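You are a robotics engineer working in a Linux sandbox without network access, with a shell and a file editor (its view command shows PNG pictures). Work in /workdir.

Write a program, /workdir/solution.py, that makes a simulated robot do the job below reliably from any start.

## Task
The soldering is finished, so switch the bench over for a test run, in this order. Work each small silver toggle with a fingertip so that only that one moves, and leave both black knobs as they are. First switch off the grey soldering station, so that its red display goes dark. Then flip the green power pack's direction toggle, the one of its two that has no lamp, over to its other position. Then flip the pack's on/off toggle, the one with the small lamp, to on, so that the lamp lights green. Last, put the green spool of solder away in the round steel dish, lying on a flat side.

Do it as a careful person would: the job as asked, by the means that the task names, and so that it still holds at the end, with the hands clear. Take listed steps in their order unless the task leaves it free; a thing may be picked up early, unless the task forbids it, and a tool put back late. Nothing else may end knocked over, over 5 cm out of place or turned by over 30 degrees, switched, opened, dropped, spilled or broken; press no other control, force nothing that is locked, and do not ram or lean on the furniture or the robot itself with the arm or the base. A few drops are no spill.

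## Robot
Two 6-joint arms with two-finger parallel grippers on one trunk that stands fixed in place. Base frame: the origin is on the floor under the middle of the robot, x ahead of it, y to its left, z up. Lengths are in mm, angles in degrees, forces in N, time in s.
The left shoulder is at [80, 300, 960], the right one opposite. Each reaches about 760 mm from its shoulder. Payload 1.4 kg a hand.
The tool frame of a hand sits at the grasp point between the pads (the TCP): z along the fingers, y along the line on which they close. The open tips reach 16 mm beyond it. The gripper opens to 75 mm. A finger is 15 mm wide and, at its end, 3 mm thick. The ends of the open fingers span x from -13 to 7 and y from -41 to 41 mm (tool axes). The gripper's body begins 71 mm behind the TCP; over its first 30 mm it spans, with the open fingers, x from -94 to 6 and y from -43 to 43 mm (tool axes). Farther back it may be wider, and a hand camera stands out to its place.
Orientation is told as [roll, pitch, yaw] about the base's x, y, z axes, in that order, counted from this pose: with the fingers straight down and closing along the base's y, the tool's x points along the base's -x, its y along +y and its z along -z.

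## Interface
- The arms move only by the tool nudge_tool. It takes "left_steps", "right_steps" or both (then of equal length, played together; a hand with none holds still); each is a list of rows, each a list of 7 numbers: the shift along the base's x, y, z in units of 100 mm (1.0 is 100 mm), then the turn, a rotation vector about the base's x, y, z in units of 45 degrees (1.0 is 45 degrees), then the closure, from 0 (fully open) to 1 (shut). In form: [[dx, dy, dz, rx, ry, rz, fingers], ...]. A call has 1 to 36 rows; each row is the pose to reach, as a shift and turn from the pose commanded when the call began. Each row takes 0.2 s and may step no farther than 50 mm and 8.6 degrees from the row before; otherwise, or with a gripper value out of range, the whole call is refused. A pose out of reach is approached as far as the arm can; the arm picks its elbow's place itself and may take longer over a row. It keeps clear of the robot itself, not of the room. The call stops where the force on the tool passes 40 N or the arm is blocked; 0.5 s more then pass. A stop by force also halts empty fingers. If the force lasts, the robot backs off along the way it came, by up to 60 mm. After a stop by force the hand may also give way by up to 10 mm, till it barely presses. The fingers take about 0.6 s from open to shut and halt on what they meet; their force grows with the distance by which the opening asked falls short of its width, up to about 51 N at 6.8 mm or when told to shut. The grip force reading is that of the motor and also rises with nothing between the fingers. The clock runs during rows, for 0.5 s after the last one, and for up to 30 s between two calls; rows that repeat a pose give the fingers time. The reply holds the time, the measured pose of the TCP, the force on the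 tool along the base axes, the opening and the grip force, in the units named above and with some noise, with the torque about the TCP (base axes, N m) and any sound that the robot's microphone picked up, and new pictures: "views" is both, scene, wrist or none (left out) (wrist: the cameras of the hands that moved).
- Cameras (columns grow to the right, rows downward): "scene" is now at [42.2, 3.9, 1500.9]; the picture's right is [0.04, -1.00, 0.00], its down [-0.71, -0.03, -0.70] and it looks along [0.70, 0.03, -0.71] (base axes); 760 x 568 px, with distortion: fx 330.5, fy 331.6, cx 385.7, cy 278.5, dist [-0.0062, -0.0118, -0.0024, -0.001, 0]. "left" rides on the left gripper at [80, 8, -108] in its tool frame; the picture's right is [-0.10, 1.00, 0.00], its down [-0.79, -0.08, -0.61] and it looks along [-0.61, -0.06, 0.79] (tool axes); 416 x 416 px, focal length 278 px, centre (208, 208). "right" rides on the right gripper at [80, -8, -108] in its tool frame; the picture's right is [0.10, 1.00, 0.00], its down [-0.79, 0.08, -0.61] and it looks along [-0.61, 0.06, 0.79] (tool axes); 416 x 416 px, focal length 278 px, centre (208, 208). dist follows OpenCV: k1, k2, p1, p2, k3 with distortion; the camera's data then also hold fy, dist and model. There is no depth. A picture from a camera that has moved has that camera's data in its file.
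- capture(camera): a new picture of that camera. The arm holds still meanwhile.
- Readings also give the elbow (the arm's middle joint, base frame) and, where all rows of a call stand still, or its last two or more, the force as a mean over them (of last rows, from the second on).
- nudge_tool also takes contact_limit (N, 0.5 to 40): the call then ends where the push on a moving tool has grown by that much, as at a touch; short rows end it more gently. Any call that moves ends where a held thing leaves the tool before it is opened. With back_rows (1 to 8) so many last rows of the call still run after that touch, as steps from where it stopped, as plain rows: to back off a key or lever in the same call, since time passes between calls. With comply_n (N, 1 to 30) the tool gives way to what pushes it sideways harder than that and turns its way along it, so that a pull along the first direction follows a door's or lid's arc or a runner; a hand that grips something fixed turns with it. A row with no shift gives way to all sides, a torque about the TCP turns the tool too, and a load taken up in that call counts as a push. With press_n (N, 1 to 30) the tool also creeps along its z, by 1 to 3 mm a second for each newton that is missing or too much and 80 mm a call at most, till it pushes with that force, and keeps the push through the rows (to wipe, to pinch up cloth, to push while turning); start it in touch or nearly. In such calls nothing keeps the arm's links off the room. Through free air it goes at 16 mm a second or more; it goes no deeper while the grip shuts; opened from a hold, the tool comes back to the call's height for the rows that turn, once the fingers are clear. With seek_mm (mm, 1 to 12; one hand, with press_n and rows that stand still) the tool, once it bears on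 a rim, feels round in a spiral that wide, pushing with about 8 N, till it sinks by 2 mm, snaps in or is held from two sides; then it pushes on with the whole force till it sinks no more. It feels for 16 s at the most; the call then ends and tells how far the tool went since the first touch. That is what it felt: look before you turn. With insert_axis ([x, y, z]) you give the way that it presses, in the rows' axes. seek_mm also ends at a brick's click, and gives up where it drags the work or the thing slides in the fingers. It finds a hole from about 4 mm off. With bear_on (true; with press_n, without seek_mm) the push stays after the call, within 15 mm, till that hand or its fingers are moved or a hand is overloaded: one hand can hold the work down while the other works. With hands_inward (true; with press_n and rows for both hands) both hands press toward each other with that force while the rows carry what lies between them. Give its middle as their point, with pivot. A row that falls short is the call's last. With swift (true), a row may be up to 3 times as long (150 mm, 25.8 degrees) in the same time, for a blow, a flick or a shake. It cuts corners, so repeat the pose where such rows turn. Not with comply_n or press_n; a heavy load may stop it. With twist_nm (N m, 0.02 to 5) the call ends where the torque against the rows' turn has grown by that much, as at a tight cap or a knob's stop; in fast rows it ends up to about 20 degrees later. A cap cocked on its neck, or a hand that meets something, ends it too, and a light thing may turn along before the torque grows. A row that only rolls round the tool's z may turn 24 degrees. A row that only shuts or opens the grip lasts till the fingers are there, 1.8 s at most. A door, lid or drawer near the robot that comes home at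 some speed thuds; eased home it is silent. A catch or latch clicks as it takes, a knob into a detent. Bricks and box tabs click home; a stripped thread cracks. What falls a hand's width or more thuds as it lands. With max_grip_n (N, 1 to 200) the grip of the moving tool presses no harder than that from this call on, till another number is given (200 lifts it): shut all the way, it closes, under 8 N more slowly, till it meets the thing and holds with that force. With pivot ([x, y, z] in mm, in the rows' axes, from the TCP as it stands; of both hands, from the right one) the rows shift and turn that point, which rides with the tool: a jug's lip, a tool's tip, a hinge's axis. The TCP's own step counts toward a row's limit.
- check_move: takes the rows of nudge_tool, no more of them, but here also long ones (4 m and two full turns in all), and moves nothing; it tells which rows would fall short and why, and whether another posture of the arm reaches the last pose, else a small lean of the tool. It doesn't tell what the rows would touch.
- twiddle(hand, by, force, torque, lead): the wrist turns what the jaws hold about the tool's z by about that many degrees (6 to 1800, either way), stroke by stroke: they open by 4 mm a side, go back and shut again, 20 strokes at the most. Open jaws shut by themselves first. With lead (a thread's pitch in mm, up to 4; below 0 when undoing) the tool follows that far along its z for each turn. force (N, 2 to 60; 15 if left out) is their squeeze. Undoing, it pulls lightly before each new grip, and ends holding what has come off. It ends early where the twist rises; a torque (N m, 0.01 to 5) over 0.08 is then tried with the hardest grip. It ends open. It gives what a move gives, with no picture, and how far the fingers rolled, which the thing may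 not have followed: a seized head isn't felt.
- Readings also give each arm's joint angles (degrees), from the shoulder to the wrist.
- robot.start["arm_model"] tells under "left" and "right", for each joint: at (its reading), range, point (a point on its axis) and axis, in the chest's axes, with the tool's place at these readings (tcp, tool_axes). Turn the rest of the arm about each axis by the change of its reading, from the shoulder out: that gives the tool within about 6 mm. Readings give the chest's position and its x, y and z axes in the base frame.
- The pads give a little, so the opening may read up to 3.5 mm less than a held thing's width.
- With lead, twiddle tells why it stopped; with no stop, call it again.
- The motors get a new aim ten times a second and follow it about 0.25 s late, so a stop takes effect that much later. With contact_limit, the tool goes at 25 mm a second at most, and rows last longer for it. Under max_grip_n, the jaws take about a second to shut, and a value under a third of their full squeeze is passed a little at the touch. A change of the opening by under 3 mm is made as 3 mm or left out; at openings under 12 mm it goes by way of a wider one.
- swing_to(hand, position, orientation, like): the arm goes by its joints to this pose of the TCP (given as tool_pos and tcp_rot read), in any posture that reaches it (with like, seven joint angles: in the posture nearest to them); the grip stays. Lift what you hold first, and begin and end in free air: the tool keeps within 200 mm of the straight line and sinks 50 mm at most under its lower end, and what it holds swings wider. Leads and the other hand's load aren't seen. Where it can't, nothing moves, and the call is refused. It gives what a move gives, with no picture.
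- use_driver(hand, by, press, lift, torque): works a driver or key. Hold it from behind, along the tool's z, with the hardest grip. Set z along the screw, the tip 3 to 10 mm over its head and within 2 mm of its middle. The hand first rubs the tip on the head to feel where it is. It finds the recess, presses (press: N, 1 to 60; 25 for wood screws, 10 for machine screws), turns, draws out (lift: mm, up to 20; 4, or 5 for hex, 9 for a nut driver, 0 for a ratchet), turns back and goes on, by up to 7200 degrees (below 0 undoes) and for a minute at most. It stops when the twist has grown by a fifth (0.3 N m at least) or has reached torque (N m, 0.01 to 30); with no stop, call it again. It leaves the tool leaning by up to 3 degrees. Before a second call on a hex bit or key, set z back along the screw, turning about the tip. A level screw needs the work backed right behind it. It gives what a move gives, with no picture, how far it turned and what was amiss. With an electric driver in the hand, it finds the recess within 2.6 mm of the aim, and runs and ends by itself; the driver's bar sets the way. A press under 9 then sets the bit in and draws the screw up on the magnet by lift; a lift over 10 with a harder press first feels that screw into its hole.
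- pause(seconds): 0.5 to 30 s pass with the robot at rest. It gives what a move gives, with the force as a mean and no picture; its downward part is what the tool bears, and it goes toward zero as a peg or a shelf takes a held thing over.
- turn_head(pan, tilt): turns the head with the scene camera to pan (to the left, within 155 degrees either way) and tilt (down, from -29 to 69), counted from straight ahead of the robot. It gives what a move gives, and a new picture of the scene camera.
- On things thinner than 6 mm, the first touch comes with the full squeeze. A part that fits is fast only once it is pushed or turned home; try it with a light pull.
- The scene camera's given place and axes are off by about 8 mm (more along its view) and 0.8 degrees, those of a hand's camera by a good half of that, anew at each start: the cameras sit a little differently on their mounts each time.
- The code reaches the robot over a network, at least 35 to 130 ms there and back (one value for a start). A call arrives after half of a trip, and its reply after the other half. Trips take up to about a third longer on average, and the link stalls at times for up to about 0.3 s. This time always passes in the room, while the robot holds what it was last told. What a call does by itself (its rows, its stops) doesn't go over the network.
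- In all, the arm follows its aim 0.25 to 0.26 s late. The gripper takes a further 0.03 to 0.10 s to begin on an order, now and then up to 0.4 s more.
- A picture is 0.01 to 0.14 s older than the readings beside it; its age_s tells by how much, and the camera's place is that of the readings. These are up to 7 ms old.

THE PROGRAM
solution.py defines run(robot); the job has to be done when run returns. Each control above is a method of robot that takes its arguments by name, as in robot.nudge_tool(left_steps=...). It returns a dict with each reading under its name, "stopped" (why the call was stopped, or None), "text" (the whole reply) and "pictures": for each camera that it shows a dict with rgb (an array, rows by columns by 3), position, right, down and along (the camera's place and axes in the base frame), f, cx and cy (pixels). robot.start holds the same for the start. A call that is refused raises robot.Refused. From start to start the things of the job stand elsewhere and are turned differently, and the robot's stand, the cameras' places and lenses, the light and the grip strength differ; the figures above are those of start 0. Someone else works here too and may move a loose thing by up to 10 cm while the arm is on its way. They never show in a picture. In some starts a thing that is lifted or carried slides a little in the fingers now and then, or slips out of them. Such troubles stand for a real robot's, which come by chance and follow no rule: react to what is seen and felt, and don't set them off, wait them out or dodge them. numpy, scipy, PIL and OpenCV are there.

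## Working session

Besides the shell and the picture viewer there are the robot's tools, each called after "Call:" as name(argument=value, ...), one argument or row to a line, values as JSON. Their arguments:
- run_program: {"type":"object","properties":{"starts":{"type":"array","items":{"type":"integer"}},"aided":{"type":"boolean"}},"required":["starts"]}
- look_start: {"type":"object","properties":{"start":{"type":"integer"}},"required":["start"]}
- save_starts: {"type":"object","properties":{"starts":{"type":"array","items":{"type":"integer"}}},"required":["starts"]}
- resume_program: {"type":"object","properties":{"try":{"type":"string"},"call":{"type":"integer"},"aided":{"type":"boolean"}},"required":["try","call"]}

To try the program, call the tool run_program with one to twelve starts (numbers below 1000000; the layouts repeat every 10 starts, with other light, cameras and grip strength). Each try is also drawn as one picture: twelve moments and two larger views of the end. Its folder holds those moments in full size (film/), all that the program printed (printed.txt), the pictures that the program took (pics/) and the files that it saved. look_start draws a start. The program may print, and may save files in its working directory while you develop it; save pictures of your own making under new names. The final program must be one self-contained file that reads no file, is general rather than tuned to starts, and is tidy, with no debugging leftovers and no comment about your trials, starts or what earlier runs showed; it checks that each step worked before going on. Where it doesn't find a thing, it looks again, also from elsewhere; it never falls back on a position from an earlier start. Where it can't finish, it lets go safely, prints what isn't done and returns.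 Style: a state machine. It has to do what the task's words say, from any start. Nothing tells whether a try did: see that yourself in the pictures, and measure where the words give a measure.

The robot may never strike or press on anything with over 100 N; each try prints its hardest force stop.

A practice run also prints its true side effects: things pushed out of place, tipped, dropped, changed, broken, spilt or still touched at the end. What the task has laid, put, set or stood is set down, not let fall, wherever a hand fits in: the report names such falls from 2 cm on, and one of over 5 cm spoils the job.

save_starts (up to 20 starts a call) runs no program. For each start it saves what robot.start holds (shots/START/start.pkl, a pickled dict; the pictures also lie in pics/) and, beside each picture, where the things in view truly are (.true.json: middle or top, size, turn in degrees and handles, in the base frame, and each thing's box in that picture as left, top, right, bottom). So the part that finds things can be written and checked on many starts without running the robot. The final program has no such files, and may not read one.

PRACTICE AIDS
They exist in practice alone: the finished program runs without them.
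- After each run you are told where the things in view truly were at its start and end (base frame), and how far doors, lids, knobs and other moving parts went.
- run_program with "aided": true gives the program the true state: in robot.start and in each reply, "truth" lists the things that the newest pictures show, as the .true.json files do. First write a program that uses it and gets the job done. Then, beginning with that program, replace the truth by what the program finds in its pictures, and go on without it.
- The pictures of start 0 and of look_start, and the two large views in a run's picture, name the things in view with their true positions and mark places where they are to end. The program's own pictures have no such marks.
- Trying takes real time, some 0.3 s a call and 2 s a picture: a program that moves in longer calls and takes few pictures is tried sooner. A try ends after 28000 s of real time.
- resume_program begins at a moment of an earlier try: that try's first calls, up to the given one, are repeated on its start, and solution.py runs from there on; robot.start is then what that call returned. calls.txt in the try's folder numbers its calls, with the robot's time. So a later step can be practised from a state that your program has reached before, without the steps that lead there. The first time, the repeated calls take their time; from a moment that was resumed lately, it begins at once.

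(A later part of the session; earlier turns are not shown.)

```bash
cd /workdir && ls src dev && wc -l src/*.py && cat src/f_spool.py
```

```text
dev:
ba0.pkl
base.py
dbg.sh
debug_032.py
e.py
ends.py
exp1.py
exp2.py
exp3.py
exp4.py
exp5.py
final_032.py
final_034.py
hand_views.py
joints.py
kin.py
logwrap.py
m1.png
mkresume.sh
o1.txt
o2.txt
offcentre.py
pics.py
plotid.py
rect0.py
resume.py
resume2.py
rims.py
show.py
stops.py
strip.py
sub.py
summ.py
t_body.py
t_cal.py
t_carry.py
t_col.py
t_crop.py
t_dense.py
t_dish.py
t_dish2.py
t_first.py
t_fit.py
t_force.py
t_glare.py
t_green.py
t_hand.py
t_indish.py
t_insp.py
t_kin.py
t_lamp.py
t_lean.py
t_look.py
t_marks.py
t_nom.py
t_over.py
t_plan.py
t_plan2.py
t_plan3.py
t_reach.py
t_scene.py
t_scene2.py
t_sd.py
t_sd2.py
t_sd3.py
t_shadow.py
t_shadow2.py
t_stop.py
t_strokes.py
t_tail.py
t_tail2.py
t_tail3.py
t_track.py
t_track2.py
t_track3.py
v.png
v1.png
v2.png
v3.png
v5.png
views.py
z0.png

src:
a_head.py
b_panel.py
c_arm.py
d_hand.py
e_toggle.py
f_spool.py
g_job.py
  138 src/a_head.py
  260 src/b_panel.py
  194 src/c_arm.py
  118 src/d_hand.py
   98 src/e_toggle.py
  167 src/f_spool.py
  486 src/g_job.py
 1461 total


# ---------------------------------------------------------------- the spool and the dish

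SPOOL_RADIUS, SPOOL_HEIGHT = 26.0, 26.0
DISH_RADIUS, DISH_HEIGHT, DISH_FLOOR = 74.0, 42.0, 14.0
RING = 64
FLANGE = np.vstack([ring(SPOOL_RADIUS, z, RING) for z in (0, -2)])
SPOOL_HULL = np.vstack([ring(SPOOL_RADIUS + 1.5, z) for z in (0, -SPOOL_HEIGHT)])
TAIL = np.linspace((28, 0, -4.5), (41, 21, 8), 16)      # the stiff end of the wire that sticks out
DISH_RIM = ring(DISH_RADIUS, 0, RING)


def greenness(view):
    red, green, blue = cv2.split(blur(view.rgb, 0.7) + 25)
    return np.log(green / np.maximum(red, 0.9 * blue))


def steeliness(view):
    red, green, blue = cv2.split(blur(view.rgb, 0.7) + 10)
    return np.clip(np.log(2 * blue / (red + green)), -0.45, 0.1)


def fit_outline(view, signal, model, guess, loose):
    """Fit a round thing's outline to where `signal` drops: the share of it found, and its pose.

    `loose` tells how far (mm, degrees) each part of the pose may well be from the guess.
    """
    x = np.zeros(6)
    for share in (0.35, 0.2, 0.1, 0.05):
        outline = view.pixels(guess.nudged(x).out(model))
        rim = outline[:RING]
        normals = (np.roll(rim, 1, 0) - np.roll(rim, -1, 0))[:, ::-1] * (1, -1)
        normals *= np.sign(np.sum(normals * (rim - rim.mean(0)))) / (np.linalg.norm(normals, axis=1)[:, None] + 1e-6)
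        ends = outline[(outline @ normals.T).argmax(0)]
        span = np.clip(share * np.ptp(rim, axis=0).max() / 2, 3, 40)
        steps = np.arange(-span - 2, span + 2, 0.5)
        profile, seen = view.read(signal, ends[:, None] + steps[:, None] * normals[:, None])
        drops = (profile[:, :-6] - profile[:, 6:]) * (seen[:, :-6] & seen[:, 6:])
        found = seen[:, len(steps) // 2] & (drops.max(1) > 0.07)
        if found.sum() < RING / 3:
            return 0.0, guess
        extent = (ends * normals).sum(1) + steps[3:-3][(drops * (1 - 0.4 * (steps[3:-3] / span) ** 2)).argmax(1)]

        def misses(x):
            return ((view.pixels(guess.nudged(x).out(model)) @ normals.T).max(0) - extent)[found]

        x = least_squares(lambda x: np.r_[softened(misses(x) / (span / 4)), (1 + 20 * share) * x / loose], x).x
    return np.sum(np.abs(misses(x)) < span / 2) / RING, guess.nudged(x)


def green_patches(view, signal):
    """The middle pixel and the length of each solid green patch, the stoutest first."""
    mask = cv2.medianBlur(np.uint8((signal > 0.11) & ~view.hidden), 3)
    depth, patches = cv2.distanceTransform(mask, cv2.DIST_L2, 5), []
    while depth.max() > 2.5 and len(patches) < 12:
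        stoutest = np.unravel_index(depth.argmax(), depth.shape)
        margin = 0.5 * depth[stoutest]
        _, parts = cv2.connectedComponents(np.uint8(depth > margin))
        core = parts == parts[stoutest]
        middle, size, _ = cv2.minAreaRect(np.float32(np.argwhere(core)[:, ::-1]))
        patches.append((np.array(middle), max(size) + 2.5 * margin))
        depth[cv2.distanceTransform(np.uint8(~core), cv2.DIST_L2, 5) < 2 * margin] = 0
    return patches


def green_spots(view, bench):
    """Places on the bench with a green patch of about the spool's size, the likeliest first."""
    spots = []
    for middle, width in green_patches(view, greenness(view)):
        place = view.on_level(middle, bench + SPOOL_HEIGHT)
        size = width * view.pose.into(place)[2] / view.focal[0] / (2 * SPOOL_RADIUS)
        if 0.6 < size < 1.6:
            spots.append((abs(np.log(size)), place))
    return [place for _, place in sorted(spots, key=lambda spot: spot[0])]


def track_spool(view, guess):
    """The spool's pose where it is close to a known one, else None. Its origin is the middle of a face."""
    view = copy(view)
    view.hidden = np.zeros_like(view.hidden)        # this close, the spool is in front of the fingers
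    score, face = fit_outline(view, greenness(view), FLANGE, guess, np.array([30, 30, 30, 20, 20, 20]))
    return face if score > 0.5 else None


def green_share(view, signal, face):
    """How much of the visible flange is green, and how much of the other where that should peep out."""
    near, far = face.out(FLANGE[:RING] * 0.6), face.out(ring(SPOOL_RADIUS - 1.5, 1.5 - SPOOL_HEIGHT, RING))
    peeping = np.argsort(np.linalg.norm(view.pixels(far) - view.pixels(face.p), axis=1))[-RING // 3:]
    return [np.mean(view.sample(signal, points[None])[0] > 0.06) for points in (near, far[peeping])]


def find_spool(view, near, within):
    """The pose of the spool's visible face, lying flat or standing on its rims; or None."""
    signal, best = greenness(view), (0.0, None)
    for middle, width in green_patches(view, signal):
        ray = view.ray(middle)
        facing = np.degrees(np.arctan2(-ray[1], -ray[0]))
        upright = [turn(UP * (facing + yaw)) @ turn((0, 90, 0)) for yaw in range(-75, 76, 30)]
        for axes, scale in product([np.eye(3), *upright], (1.0, 1.2, 0.83)):
            place = view.pose.p + ray * view.focal[0] * 2 * SPOOL_RADIUS / width * scale
            if np.linalg.norm((place - near)[:2]) > within or abs(place[2] - near[2]) > 70 or best[0] > 1.2:
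                continue
            score, face = fit_outline(view, signal, FLANGE, Pose(place, axes), np.array([150, 150, 150, 5, 5, 40]))
            front, back = green_share(view, signal, face)
            if score > 0.6 and front > 0.7 and (is_flat(face) or back > 0.5) and abs(face.p[2] - near[2]) < 55:
                best = max(best, (score + back / 2, face), key=lambda fit: fit[0])
    return best[1]


def is_flat(face):
    return face.R[2, 2] > np.cos(np.radians(13))


def find_tail(view, face):
    """The bearing in which the wire's end sticks out from a flat spool, seen as a thin line; or None."""
    view, image = view.hiding(face.out(SPOOL_HULL)), blur(view.rgb, 0.5)
    lines = view.pixels(face.out([TAIL @ turn(UP * yaw).T for yaw in range(360)]))
    across = (lines[:, -1:] - lines[:, :1])[..., ::-1] * (1, -1)
    across *= 3.5 / np.linalg.norm(across, axis=-1, keepdims=True)
    (left, middle, right), seen = zip(*(view.read(image, lines + side * across) for side in (-1, 0, 1)))
    contrast = np.maximum(np.sum((middle - left) * (middle - right), -1), 0) * np.all(seen, 0)
    scores = np.mean(contrast ** 0.25, 1)
    x, y, _ = face.R @ turn(UP * scores.argmax()) @ TAIL[-4]
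    return np.degrees(np.arctan2(y, x)) if scores.max() > max(3.0, 2.5 * np.median(scores)) else None


def dish_spots(view, signal, near, within):
    """The likeliest places, level with `near`, for the middle of a disc of plain steel amid yellow wood."""
    cell = 3
    rim = int((DISH_RADIUS + 12) / cell)
    radius = cell * np.hypot(*np.mgrid[-rim:rim + 1, -rim:rim + 1])
    bands = [np.float32((radius >= DISH_RADIUS + low) & (radius < DISH_RADIUS + high))
             for low, high in ((1, 11), (-11, -1), (-DISH_RADIUS, -11))]
    steps = rim + int(within / cell)
    y, x = np.mgrid[-steps:steps + 1, -steps:steps + 1] * cell
    grid = near + np.dstack([x, y, 0 * x])
    found, seen = view.sample(signal, grid)
    shares = [cv2.matchTemplate(np.float32(seen), band / band.sum(), cv2.TM_CCORR) for band in bands]
    wood, wall, floor = (cv2.matchTemplate(found * seen, band / band.sum(), cv2.TM_CCORR) / (share + 0.02)
                         for band, share in zip(bands, shares))
    scores = ((wall + floor) / 2 - wood) * np.minimum(2 * np.minimum(*shares[:2]), 1)
    for _ in range(3):
        _, score, _, (i, j) = cv2.minMaxLoc(scores)
        if score > 0.06:
            yield grid[j + rim, i + rim]
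        cv2.circle(scores, (i, j), rim, 0, -1)


def find_dish(view, near, within, least=0.33):
    """The pose of the dish's rim where at least this share of it shows, or None. `near` tells how the bench lies."""
    signal, loose = steeliness(view), np.array([150, 150, 100, 1, 1, 1])
    fits = [fit_outline(view, signal, DISH_RIM, Pose(guess, near.R), loose)
            for up in (0, -12, 12) for guess in dish_spots(view, signal, near.p + UP * up, within)]
    return max([(least, None), *fits], key=lambda fit: fit[0])[1]


def choose_pose(linkage, options, width, gap):
    """Of these (penalty, tool pose) options, the one in easy reach that best keeps clear; or None."""
    cloud = np.vstack([finger_points(width, np.arange(10, 71, 10)), body_points(width)])
    best = (10.0, None)
    for penalty, tool in options:
        reach, room = linkage.spare(tool)
        cost = penalty + risk(reach, 11) + risk(room, 5)
        if cost < best[0]:
            best = min(best, (cost + risk(gap(tool.out(cloud)), 10), tool), key=lambda option: option[0])
    return best[1]
```

```bash
cd /workdir && cat src/g_job.py && cat build.sh
```

```text
# ---------------------------------------------------------------- the job

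EASY_REACH = 14.0                       # reach to spare where the hand only looks
GRIP = np.array([-5.0, 0.0, 0.0])       # where the middle of the spool's upper face is held, tool frame
LOOSE = 2 * SPOOL_RADIUS + 14           # the opening of the jaws where there is little room
CARRY = DISH_HEIGHT + 16                # the spool travels this high over the bench


class Job:
    """A state machine: each state is a method that returns the next state, or None at the end."""
    HEAD_AIMS = ((0, 42), (-20, 48), (20, 48), (0, 30), (-40, 42))
    VIEW_SHIFTS = (0, -12, 12)
    MOST_SETBACKS = 7

    def __init__(self, robot):
        self.robot = robot
        self.left, self.right = Arm(robot, "left"), Arm(robot, "right")
        self.switches = [
            Switch("switch off the soldering station", STATION, "power", -1,
                   lambda view, pose: not display_is_lit(view, pose)),
            Switch("flip the direction toggle", PACK, "direction", 0),
            Switch("switch on the power pack", PACK, "power", 1, lamp_is_lit)]
        self.placed = {}            # each panel with its level pose
        self.close = {}             # the same, as the left hand's camera sees them from where it is
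        self.stroke = None
        self.drift = 0.0            # how far outward the fingertip strayed when it was last lowered
        self.spool = None           # the pose of the spool's visible face, where it lay last
        self.held = None            # the same in the tool frame, while the hand has it
        self.tail = None            # the bearing of the wire's end from the spool
        self.dish = None            # the pose of the dish's rim
        self.grasp = None           # the tool's pose for taking the spool
        self.rest = None            # the same for setting it down
        self.laid = False           # whether the hand has set it down in the dish
        self.stowed = False
        self.setbacks = 0           # since the last finished step
        self.tries = 0              # strokes or draws since the last finished step or setback

    def run(self):
        state = self.survey_panels
        while state:
            try:
                state = state()
            except (Trouble, self.robot.Refused) as trouble:
                print(f"Setback in {state.__name__}: {trouble}")
                self.setbacks, self.tries = self.setbacks + 1, 0
                state = (self.recover if self.setbacks <= self.MOST_SETBACKS
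                         else self.give_up if self.setbacks <= self.MOST_SETBACKS + 2 else None)
        for switch in self.switches:
            if not switch.done:
                print(f"Not done: {switch.task}")
        if not self.stowed:
            print("Not done: put the spool in the dish")

    @property
    def switch(self):
        """The first switch that is still to be flipped."""
        return next((switch for switch in self.switches if not switch.done), None)

    @property
    def view_shift(self):
        """After a setback, things are looked at from another side."""
        return self.VIEW_SHIFTS[self.setbacks % len(self.VIEW_SHIFTS)]

    def scenes(self):
        balance = white_balance(self.robot.start["pictures"]["scene"])
        for number in range(len(self.HEAD_AIMS)):
            pan, tilt = self.HEAD_AIMS[(number + self.setbacks) % len(self.HEAD_AIMS)]
            yield View(self.robot.turn_head(pan=pan, tilt=tilt)["pictures"]["scene"], balance)

    def count_try(self, failure):
        self.tries += 1
        if self.tries > 3:
            raise Trouble(failure)

    # -------- the toggles

    def survey_panels(self):
        """Find both panels from the head: the pack first, which tells how high the bench is."""
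        home = self.left.home.p
        ahead = np.array([home[0] + 250, 0, home[2] + 65])
        for view in self.scenes():
            pack = spot_panel(view, PACK, ahead, ahead[2] - np.array([0, 50, 100]))
            station = pack and spot_panel(view, STATION, ahead, [pack.p[2] - PACK.size[2] + STATION.size[2]])
            if station:
                self.placed = {PACK.name: (PACK, pack), STATION.name: (STATION, station)}
                return self.inspect_panel
        raise Trouble("the power pack and the soldering station are not both in sight")

    def look_at_panel(self, tilt=2.0):
        """A picture from the left hand, and the exact pose in it of the present switch's panel."""
        view, panel = self.left.look(), self.switch.panel
        guess = self.close[panel.name][1]
        pose = find_panel(view, panel, guess, tilt)
        if pose is None:
            raise Trouble(f"the hand's camera does not find the {panel.name}")
        fix = pose @ guess.inverse()
        self.close = {name: (other, fix @ place) for name, (other, place) in self.close.items()}
        return view, pose

    def inspect_panel(self):
        """Look at the present panel from close by, and see which of its switches are right."""
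        arm, before = self.left, self.switch
        panel = before.panel
        if not arm.calibrated:
            calibrate(arm)
        offset, dip, roll = panel.vantage
        middle = self.placed[panel.name][1].p
        bearing = arm.linkage.bearing(middle)
        place = middle + turn(UP * bearing) @ np.add(offset, (0, self.view_shift, 0))
        arm.closure = 0.0
        arm.move(tool_at(place, hand_axes(bearing, dip, roll)), spare=EASY_REACH)
        self.close, self.stroke = dict(self.placed), None
        view, pose = self.look_at_panel(tilt=6.0)
        self.placed = {name: (other, place.shifted(pose.p - middle)) for name, (other, place) in self.placed.items()}
        for switch in self.switches:
            if switch.panel is panel:
                switch.check(view, pose)
        if before.done:
            self.setbacks = self.tries = 0
        if self.switch is None:
            return self.survey_spool
        if self.switch.panel is not panel:
            return self.inspect_panel
        self.count_try("the toggle does not go over")
        return self.hover_over_toggle

    def replan_stroke(self):
        self.stroke = plan_stroke(self.left.linkage, self.close, self.switch, self.stroke)
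        return self.stroke

    def hover_over_toggle(self):
        """Bring the fingertip over the start of its track, such that the shoulder alone can lower it there."""
        arm, stroke = self.left, self.replan_stroke()
        arm.closure = 1 - stroke.width / OPEN_WIDTH
        arm.move(stroke.tool_for(stroke.START, 45, -self.drift))
        arm.settle(arm.tool.out(TIP)[2] + 35 - stroke.progress(arm.tool)[2], within=8)
        for _ in range(7):
            self.look_at_panel()
            stroke = self.replan_stroke()
            beyond, along, above = stroke.progress(arm.tool)
            if abs(beyond + self.drift) < 1.8 and abs(along - stroke.START) < 4 and above < 40:
                return self.lower_finger
            arm.move(stroke.tool_for(stroke.START, 28, -self.drift), step=10)
        raise Trouble("the fingertip does not come to its place over the toggle")

    def lower_finger(self):
        arm, stroke = self.left, self.stroke
        hovered = stroke.progress(arm.tool)[0]
        for _ in range(3):
            arm.settle(arm.tool.out(TIP)[2] - stroke.progress(arm.tool)[2])
            _, pose = self.look_at_panel()
            stroke = Stroke(arm.linkage, self.switch, pose, stroke.width, stroke.posture)
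            beyond, _, above = stroke.progress(arm.tool)
            if stroke.will_catch(arm.tool) or abs(above) < 2:
                break
        self.stroke, self.drift = stroke, np.clip(beyond - hovered, -4, 4)
        if stroke.will_catch(arm.tool):
            return self.flip_toggle
        arm.rise(40)
        self.count_try("the fingertip does not come down beside the lever")
        return self.hover_over_toggle

    def flip_toggle(self):
        """Push ever harder until the toggle clicks, ease off, and lift the finger out.

        A finger that sinks down the lever is borne up. With no click, the next stroke goes
        higher if this one was held up, and lower if it got past.
        """
        arm, switch, stroke = self.left, self.switch, self.stroke
        _, aimed, above = stroke.progress(arm.tool)
        for aim in range(13, 39, 5):
            reply = arm.push(left=stroke.way * (aim - aimed), up=np.clip(-above - 2, 0, 4))
            aimed, (_, along, above) = aim, stroke.progress(arm.tool)
            if "click" in reply["text"] or reply["stopped"] or along > stroke.END:
                break
        if "click" not in reply["text"]:
            switch.higher = np.clip(switch.higher + (2 if along < stroke.END else -2), -3, 3)
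        if not reply["stopped"]:
            arm.push(left=stroke.way * (along - aimed - 6 * (along < 10)))
        arm.rise(50)
        return self.inspect_panel

    # -------- the spool

    def survey_spool(self):
        """Find the dish and the spool from the head, with the arms out of the way."""
        self.clear_view()
        beside = self.placed[PACK.name][1].p - UP * (PACK.size[2] - DISH_HEIGHT)
        for view in self.scenes():
            self.dish = find_dish(view, level(beside), 500, least=0.65)
            if self.dish is None:
                continue
            spots = [place for place in green_spots(view, self.dish.p[2] - DISH_HEIGHT)
                     if gap_to_panels(place[None], self.placed.values()) > 30
                     and np.linalg.norm(place - self.right.linkage.points[1]) < 850]
            if spots:
                self.spool, self.tail = level(spots[self.setbacks // 2 % len(spots)]), None
                return self.approach_spool
        raise Trouble("the spool and the dish are not both in sight")

    def look_at_spool(self):
        """Find the spool in the hand's camera, and the dish too where it stands near."""
        view = self.right.look()
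        spool = find_spool(view, self.spool.p, 180)
        if spool is None:
            raise Trouble("the hand's camera does not find the spool")
        self.spool = spool
        if is_flat(spool):
            self.tail = find_tail(view, spool) or self.tail
        if np.linalg.norm(spool.p - self.dish.p) < 200:
            self.dish = find_dish(view, Pose(self.dish.p, spool.R if is_flat(spool) else np.eye(3)), 60) or self.dish

    def spool_is_in_dish(self):
        return np.linalg.norm(self.dish.into(self.spool.p)[:2]) < DISH_RADIUS - SPOOL_RADIUS

    def gap_to_things(self, points, floor):
        """The least distance to the panels, the dish, and the plane through `floor`."""
        x, y, z = self.dish.into(points).T
        to_wall = np.abs(np.hypot(x, y) - DISH_RADIUS + 3 - np.clip(z, -25, 0) * 0.4) - 3
        to_dish = np.hypot(np.maximum(to_wall, 0), np.maximum(z, 0)).min()
        return min(to_dish, floor.into(points)[:, 2].min(), gap_to_panels(points, self.placed.values()))

    def plan_over_spool(self, options, width):
        floor = self.spool @ level(-UP * SPOOL_HEIGHT)
        return choose_pose(self.right.linkage, options, width, lambda points: self.gap_to_things(points, floor))

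    def plan_grasp(self, in_dish):
        """Level jaws that reach well down both sides of the spool and miss its tail; None where they cannot."""
        bearing = self.right.linkage.bearing(self.spool.p)
        flattest = 52 if self.tries < 2 else 46         # a flat hand's camera gets a poor view of the dish
        width, widest, steepest = (LOOSE, 80, 76) if in_dish else (OPEN_WIDTH, 60, 66)

        def penalty(aside, dip):
            from_jaws = 90 if self.tail is None else (self.tail - bearing - aside) % 180 - 90
            return (((aside - 3 * self.view_shift) / 40) ** 2 + ((66 - dip) / 15) ** 2
                    + 8 * np.exp(-(from_jaws / 30) ** 4))

        return self.plan_over_spool((
            (penalty(aside, dip), tool_at(self.spool.p, self.spool.R @ hand_axes(bearing + aside, dip, 0), GRIP))
            for aside, dip in product(range(-widest, widest + 1, 5), range(steepest, flattest - 1, -2))), width)

    def plan_press(self):
        """Shut fingertips on top of the spool, with the camera turned aside from the bench."""
        bearing = self.right.linkage.bearing(self.spool.p)
        return self.plan_over_spool((
            ((8 - past) / 8 + (45 - dip) / 25,
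             tool_at(self.spool.p + turn(UP * bearing)[:, 0] * past, self.spool.R @ hand_axes(bearing, dip, 80)))
            for past, dip in product((8, 2, -4, -10), range(44, 10, -2))), 0.0)

    def approach_spool(self):
        arm = self.right
        if not arm.calibrated:
            calibrate(arm)
        bearing = arm.linkage.bearing(self.spool.p) + 2 * self.view_shift
        arm.closure = 0.0
        place = self.spool.p + turn(UP * bearing) @ (-75, 0, 75)
        arm.move(tool_at(place, hand_axes(bearing, 64, 0)), spare=EASY_REACH)
        self.look_at_spool()
        if not is_flat(self.spool):
            return self.tip_spool_over
        return self.inspect_dish if self.laid and self.spool_is_in_dish() else self.hover_over_spool

    def tip_spool_over(self):
        """Topple a spool that stands on its rims: toward the middle of the dish, or else toward where it lay.

        The fingertip pushes on a rising slant, since a level push would only slide it.
        """
        arm, hull = self.right, self.spool.out(SPOOL_HULL)
        self.count_try("the spool does not come to lie flat")
        middle, way = hull.mean(0), self.spool.R[:, 2] * (1, 1, 0)
        inside = np.linalg.norm(self.dish.into(middle)[:2]) < DISH_RADIUS
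        toward = (self.dish if inside else self.grasp or arm.home).p - middle
        way *= np.copysign(1 / np.linalg.norm(way), way @ toward)
        start = middle + way * (((hull - middle) @ way).min() - 17) + UP * (8 if inside else -4)
        arm.closure = 1.0
        finger = TIP - (7, 0, 0)
        arm.move(tool_at(start + UP * 65, hand_axes(arm.linkage.bearing(middle), 75, 0), finger), spare=EASY_REACH)
        arm.move(tool_at(start + UP * 45, arm.tool.R, finger), step=10.0)
        arm.settle(start[2], within=3)
        arm.move(arm.tool.shifted(way * 58 + UP * 38), step=8.0)
        arm.rise(40)
        self.spool = level(middle + way * SPOOL_RADIUS)
        return self.approach_spool

    def hover(self, plan, point, above):
        """Bring the hand over a planned pose, such that the shoulder alone can lower it there.

        The plan is made anew after each look; the result is the pose to be reached, or None.
        """
        arm = self.right
        for number in range(6):
            goal = plan()
            if goal is None:
                return None
            landing = arm.linkage.swung(arm.tool, up=(goal.out(point) - arm.tool.out(point))[2], point=point)
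            if (np.linalg.norm((goal.out(point) - landing.out(point))[:2]) < max(4, 2 + number)
                    and np.linalg.norm(turn_between(landing.R, goal.R)) < max(6, 4 + number)):
                return landing
            arm.move(arm.linkage.swung(goal, up=above + 15 * (number == 0)), step=20)
            self.look_at_spool()
        raise Trouble("the hand does not come to its place over the spool")

    def hover_over_spool(self):
        """A spool that has slipped into the dish is taken up again too, where the fingers fit in beside it."""
        in_dish = self.spool_is_in_dish()
        self.right.closure = 1 - LOOSE / OPEN_WIDTH if in_dish else 0.0
        self.grasp = self.hover(lambda: self.plan_grasp(in_dish), GRIP, 45)
        if self.grasp:
            return self.grip_spool
        return self.inspect_dish if in_dish else self.draw_spool_nearer

    def draw_spool_nearer(self):
        """Slide a spool that lies too far off for a good grip toward the robot, under a fingertip."""
        arm = self.right
        self.count_try("the spool does not come nearer")
        arm.closure = 1.0
        if self.hover(self.plan_press, TIP, 25) is None:
            raise Trouble("the spool is out of reach")
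        arm.rise(self.spool.p[2] - arm.tool.out(TIP)[2])
        arm.push(up=-45)
        start = arm.tool
        outward, left, _ = turn(UP * arm.linkage.bearing(self.spool.p)).T
        stretch = np.clip(np.linalg.norm(self.spool.p - arm.linkage.points[1]) - 530, 60, 130)
        track = [tool_at(start.out(TIP) - outward * way, turn(left * way / 8) @ start.R)
                 for way in np.linspace(0, stretch, 21)[1:]]
        arm.send([arm.linkage.joints(pose) - arm.joints for pose in track])
        self.spool = self.spool.shifted(arm.tool.p - start.p)
        arm.push(up=35)
        arm.rise(60)
        return self.approach_spool

    def grip_spool(self):
        arm = self.right
        arm.settle(self.grasp.out(TIP)[2], within=3)
        spool = track_spool(arm.look(), self.spool)
        if spool is None:
            raise Trouble("the spool is not between the fingers")
        arm.settle(arm.tool.out(TIP)[2] + (spool.p - arm.tool.out(GRIP))[2], within=3)
        arm.grip(0)
        self.spool, self.held, self.laid = spool, arm.tool.inverse() @ spool, False
        self.look_at_load()
        if np.abs(self.held.p - GRIP).max() > 9:
            self.release()
            raise Trouble("the fingers have the spool by its edge only")
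        bench = spool.p[2] - SPOOL_HEIGHT - DISH_FLOOR * self.spool_is_in_dish()
        self.dish = Pose(np.r_[self.dish.p[:2], bench + DISH_HEIGHT], spool.R)
        self.lift_load()
        return self.carry_spool

    def has_spool(self):
        if not -6 < self.right.width - 2 * SPOOL_RADIUS < 3:
            self.held = None
        return self.held is not None

    def check_hold(self):
        if not self.has_spool():
            raise Trouble("the spool is not in the fingers")

    def look_at_load(self):
        """See how the spool sits in the fingers. The picture comes back with the spool marked as hidden."""
        arm = self.right
        view = arm.look()
        self.check_hold()
        face = track_spool(view, arm.tool @ self.held)
        if face:
            self.held = arm.tool.inverse() @ face
        return view.hiding((arm.tool @ self.held).out(SPOOL_HULL))

    def lift_load(self):
        """Bring the held spool to the height at which it just clears the dish."""
        arm = self.right
        underside = arm.tool.out(self.held.p)[2] - SPOOL_HEIGHT
        arm.settle(arm.tool.out(TIP)[2] + self.dish.p[2] - DISH_HEIGHT + CARRY - underside, within=6)

    def plan_rest(self):
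        """The pose in which the held spool lies flat in the middle of the dish."""
        floor = self.dish @ level(UP * (DISH_FLOOR - DISH_HEIGHT))
        bearing = self.right.linkage.bearing(floor.p)
        dip = np.degrees(np.arcsin(-self.held.R[2, 2]))
        goal = choose_pose(self.right.linkage, (
            ((aside / 40) ** 2 + (tilt / 4) ** 2,
             tool_at(floor.out(UP * SPOOL_HEIGHT), floor.R @ hand_axes(bearing + aside, dip + tilt, 0), self.held.p))
            for aside, tilt in product(range(-60, 61, 10), range(-12, 13, 2))),
            60.0, lambda points: self.gap_to_things(points, self.dish @ level(-UP * DISH_HEIGHT)))
        if goal is None:
            raise Trouble("the hand cannot reach into the dish")
        return goal

    def carry_spool(self):
        """Carry the spool low, leg by leg, and see after each how it sits in the fingers."""
        arm, arrived = self.right, False
        for _ in range(8):
            goal = self.plan_rest()
            over = arm.linkage.swung(goal, up=CARRY - DISH_FLOOR)
            if (arrived and np.linalg.norm((over.p - arm.tool.p)[:2]) < 9
                    and np.linalg.norm(turn_between(arm.tool.R, over.R)) < 8):
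                self.rest = goal
                return self.set_down
            arrived, view = arm.glide(over), self.look_at_load()
            if arrived:
                dish = find_dish(view, self.dish, 130)
                if dish is None:
                    raise Trouble("the hand's camera does not find the dish")
                self.dish = Pose(np.r_[dish.p[:2], self.dish.p[2]], dish.R)
        raise Trouble("the hand does not come to its place over the dish")

    def lower_load(self, height):
        """Lower the held spool until it bears on something; return how far above `height` that is."""
        arm = self.right
        arm.rise(height + 4 - arm.tool.out(TIP)[2])
        arm.push(up=-6)
        for _ in range(8):
            before = arm.tool.p[2]
            arm.push(up=-10)
            if before - arm.tool.p[2] < 2.5:
                arm.push(up=12)
                return arm.tool.out(TIP)[2] - height
        raise Trouble("nothing bears the spool")

    def release(self):
        self.right.grip(LOOSE)
        self.held = None

    def set_down(self):
        above = self.lower_load(self.rest.out(TIP)[2])
        self.check_hold()
        if above > 15:
            raise Trouble("the spool does not come down to the floor of the dish")
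        self.spool, self.laid = self.right.tool @ self.held, True
        self.release()
        self.right.rise(45)
        return self.inspect_dish

    def inspect_dish(self):
        self.right.grip(OPEN_WIDTH)
        self.look_at_spool()
        if not (is_flat(self.spool) and self.spool_is_in_dish()):
            raise Trouble("the spool does not lie flat in the dish")
        self.stowed = True
        return self.withdraw

    # -------- setbacks and the end

    def recover(self):
        """Put the spool back if the hand still has it, and begin the present step anew."""
        arm = self.right
        arm.wait()
        if self.has_spool():
            self.lift_load()
            over = arm.linkage.swung(self.grasp, up=arm.tool.p[2] - self.grasp.p[2])
            for _ in range(5):
                if arm.glide(over):
                    break
            self.lower_load(self.grasp.out(TIP)[2])
            self.release()
        if self.stowed:
            return self.withdraw
        if self.switch is None:
            return self.survey_spool
        self.clear_view()
        return self.survey_panels

    def give_up(self):
        """Set the spool down on the spot if the hand still has it."""
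        if self.has_spool():
            self.lower_load(self.grasp.out(TIP)[2])
            self.release()
        return self.withdraw

    def withdraw(self):
        for arm in (self.left, self.right):
            lift_clear(arm)
            arm.closure = 0.0
            arm.move(Pose(arm.home.p + UP * 130, hand_axes(0, 75, 0)))

    def clear_view(self):
        """Withdraw both arms, and swing the right one out from between the head and the bench."""
        self.withdraw()
        arm = self.right
        arm.move(arm.linkage.swung(arm.tool, left=-200))


def run(robot):
    Job(robot).run()
cd /workdir; cat src/[a-g]_*.py dev/logwrap.py > solution.py
if [ "$1" = spool ]; then cat >> solution.py <<'F'
def _skip(self):
    for s in self.switches: s.done = True
    return self.survey_spool
Job.inspect_panel = _skip
F
fi
python3 -c "import solution"
```

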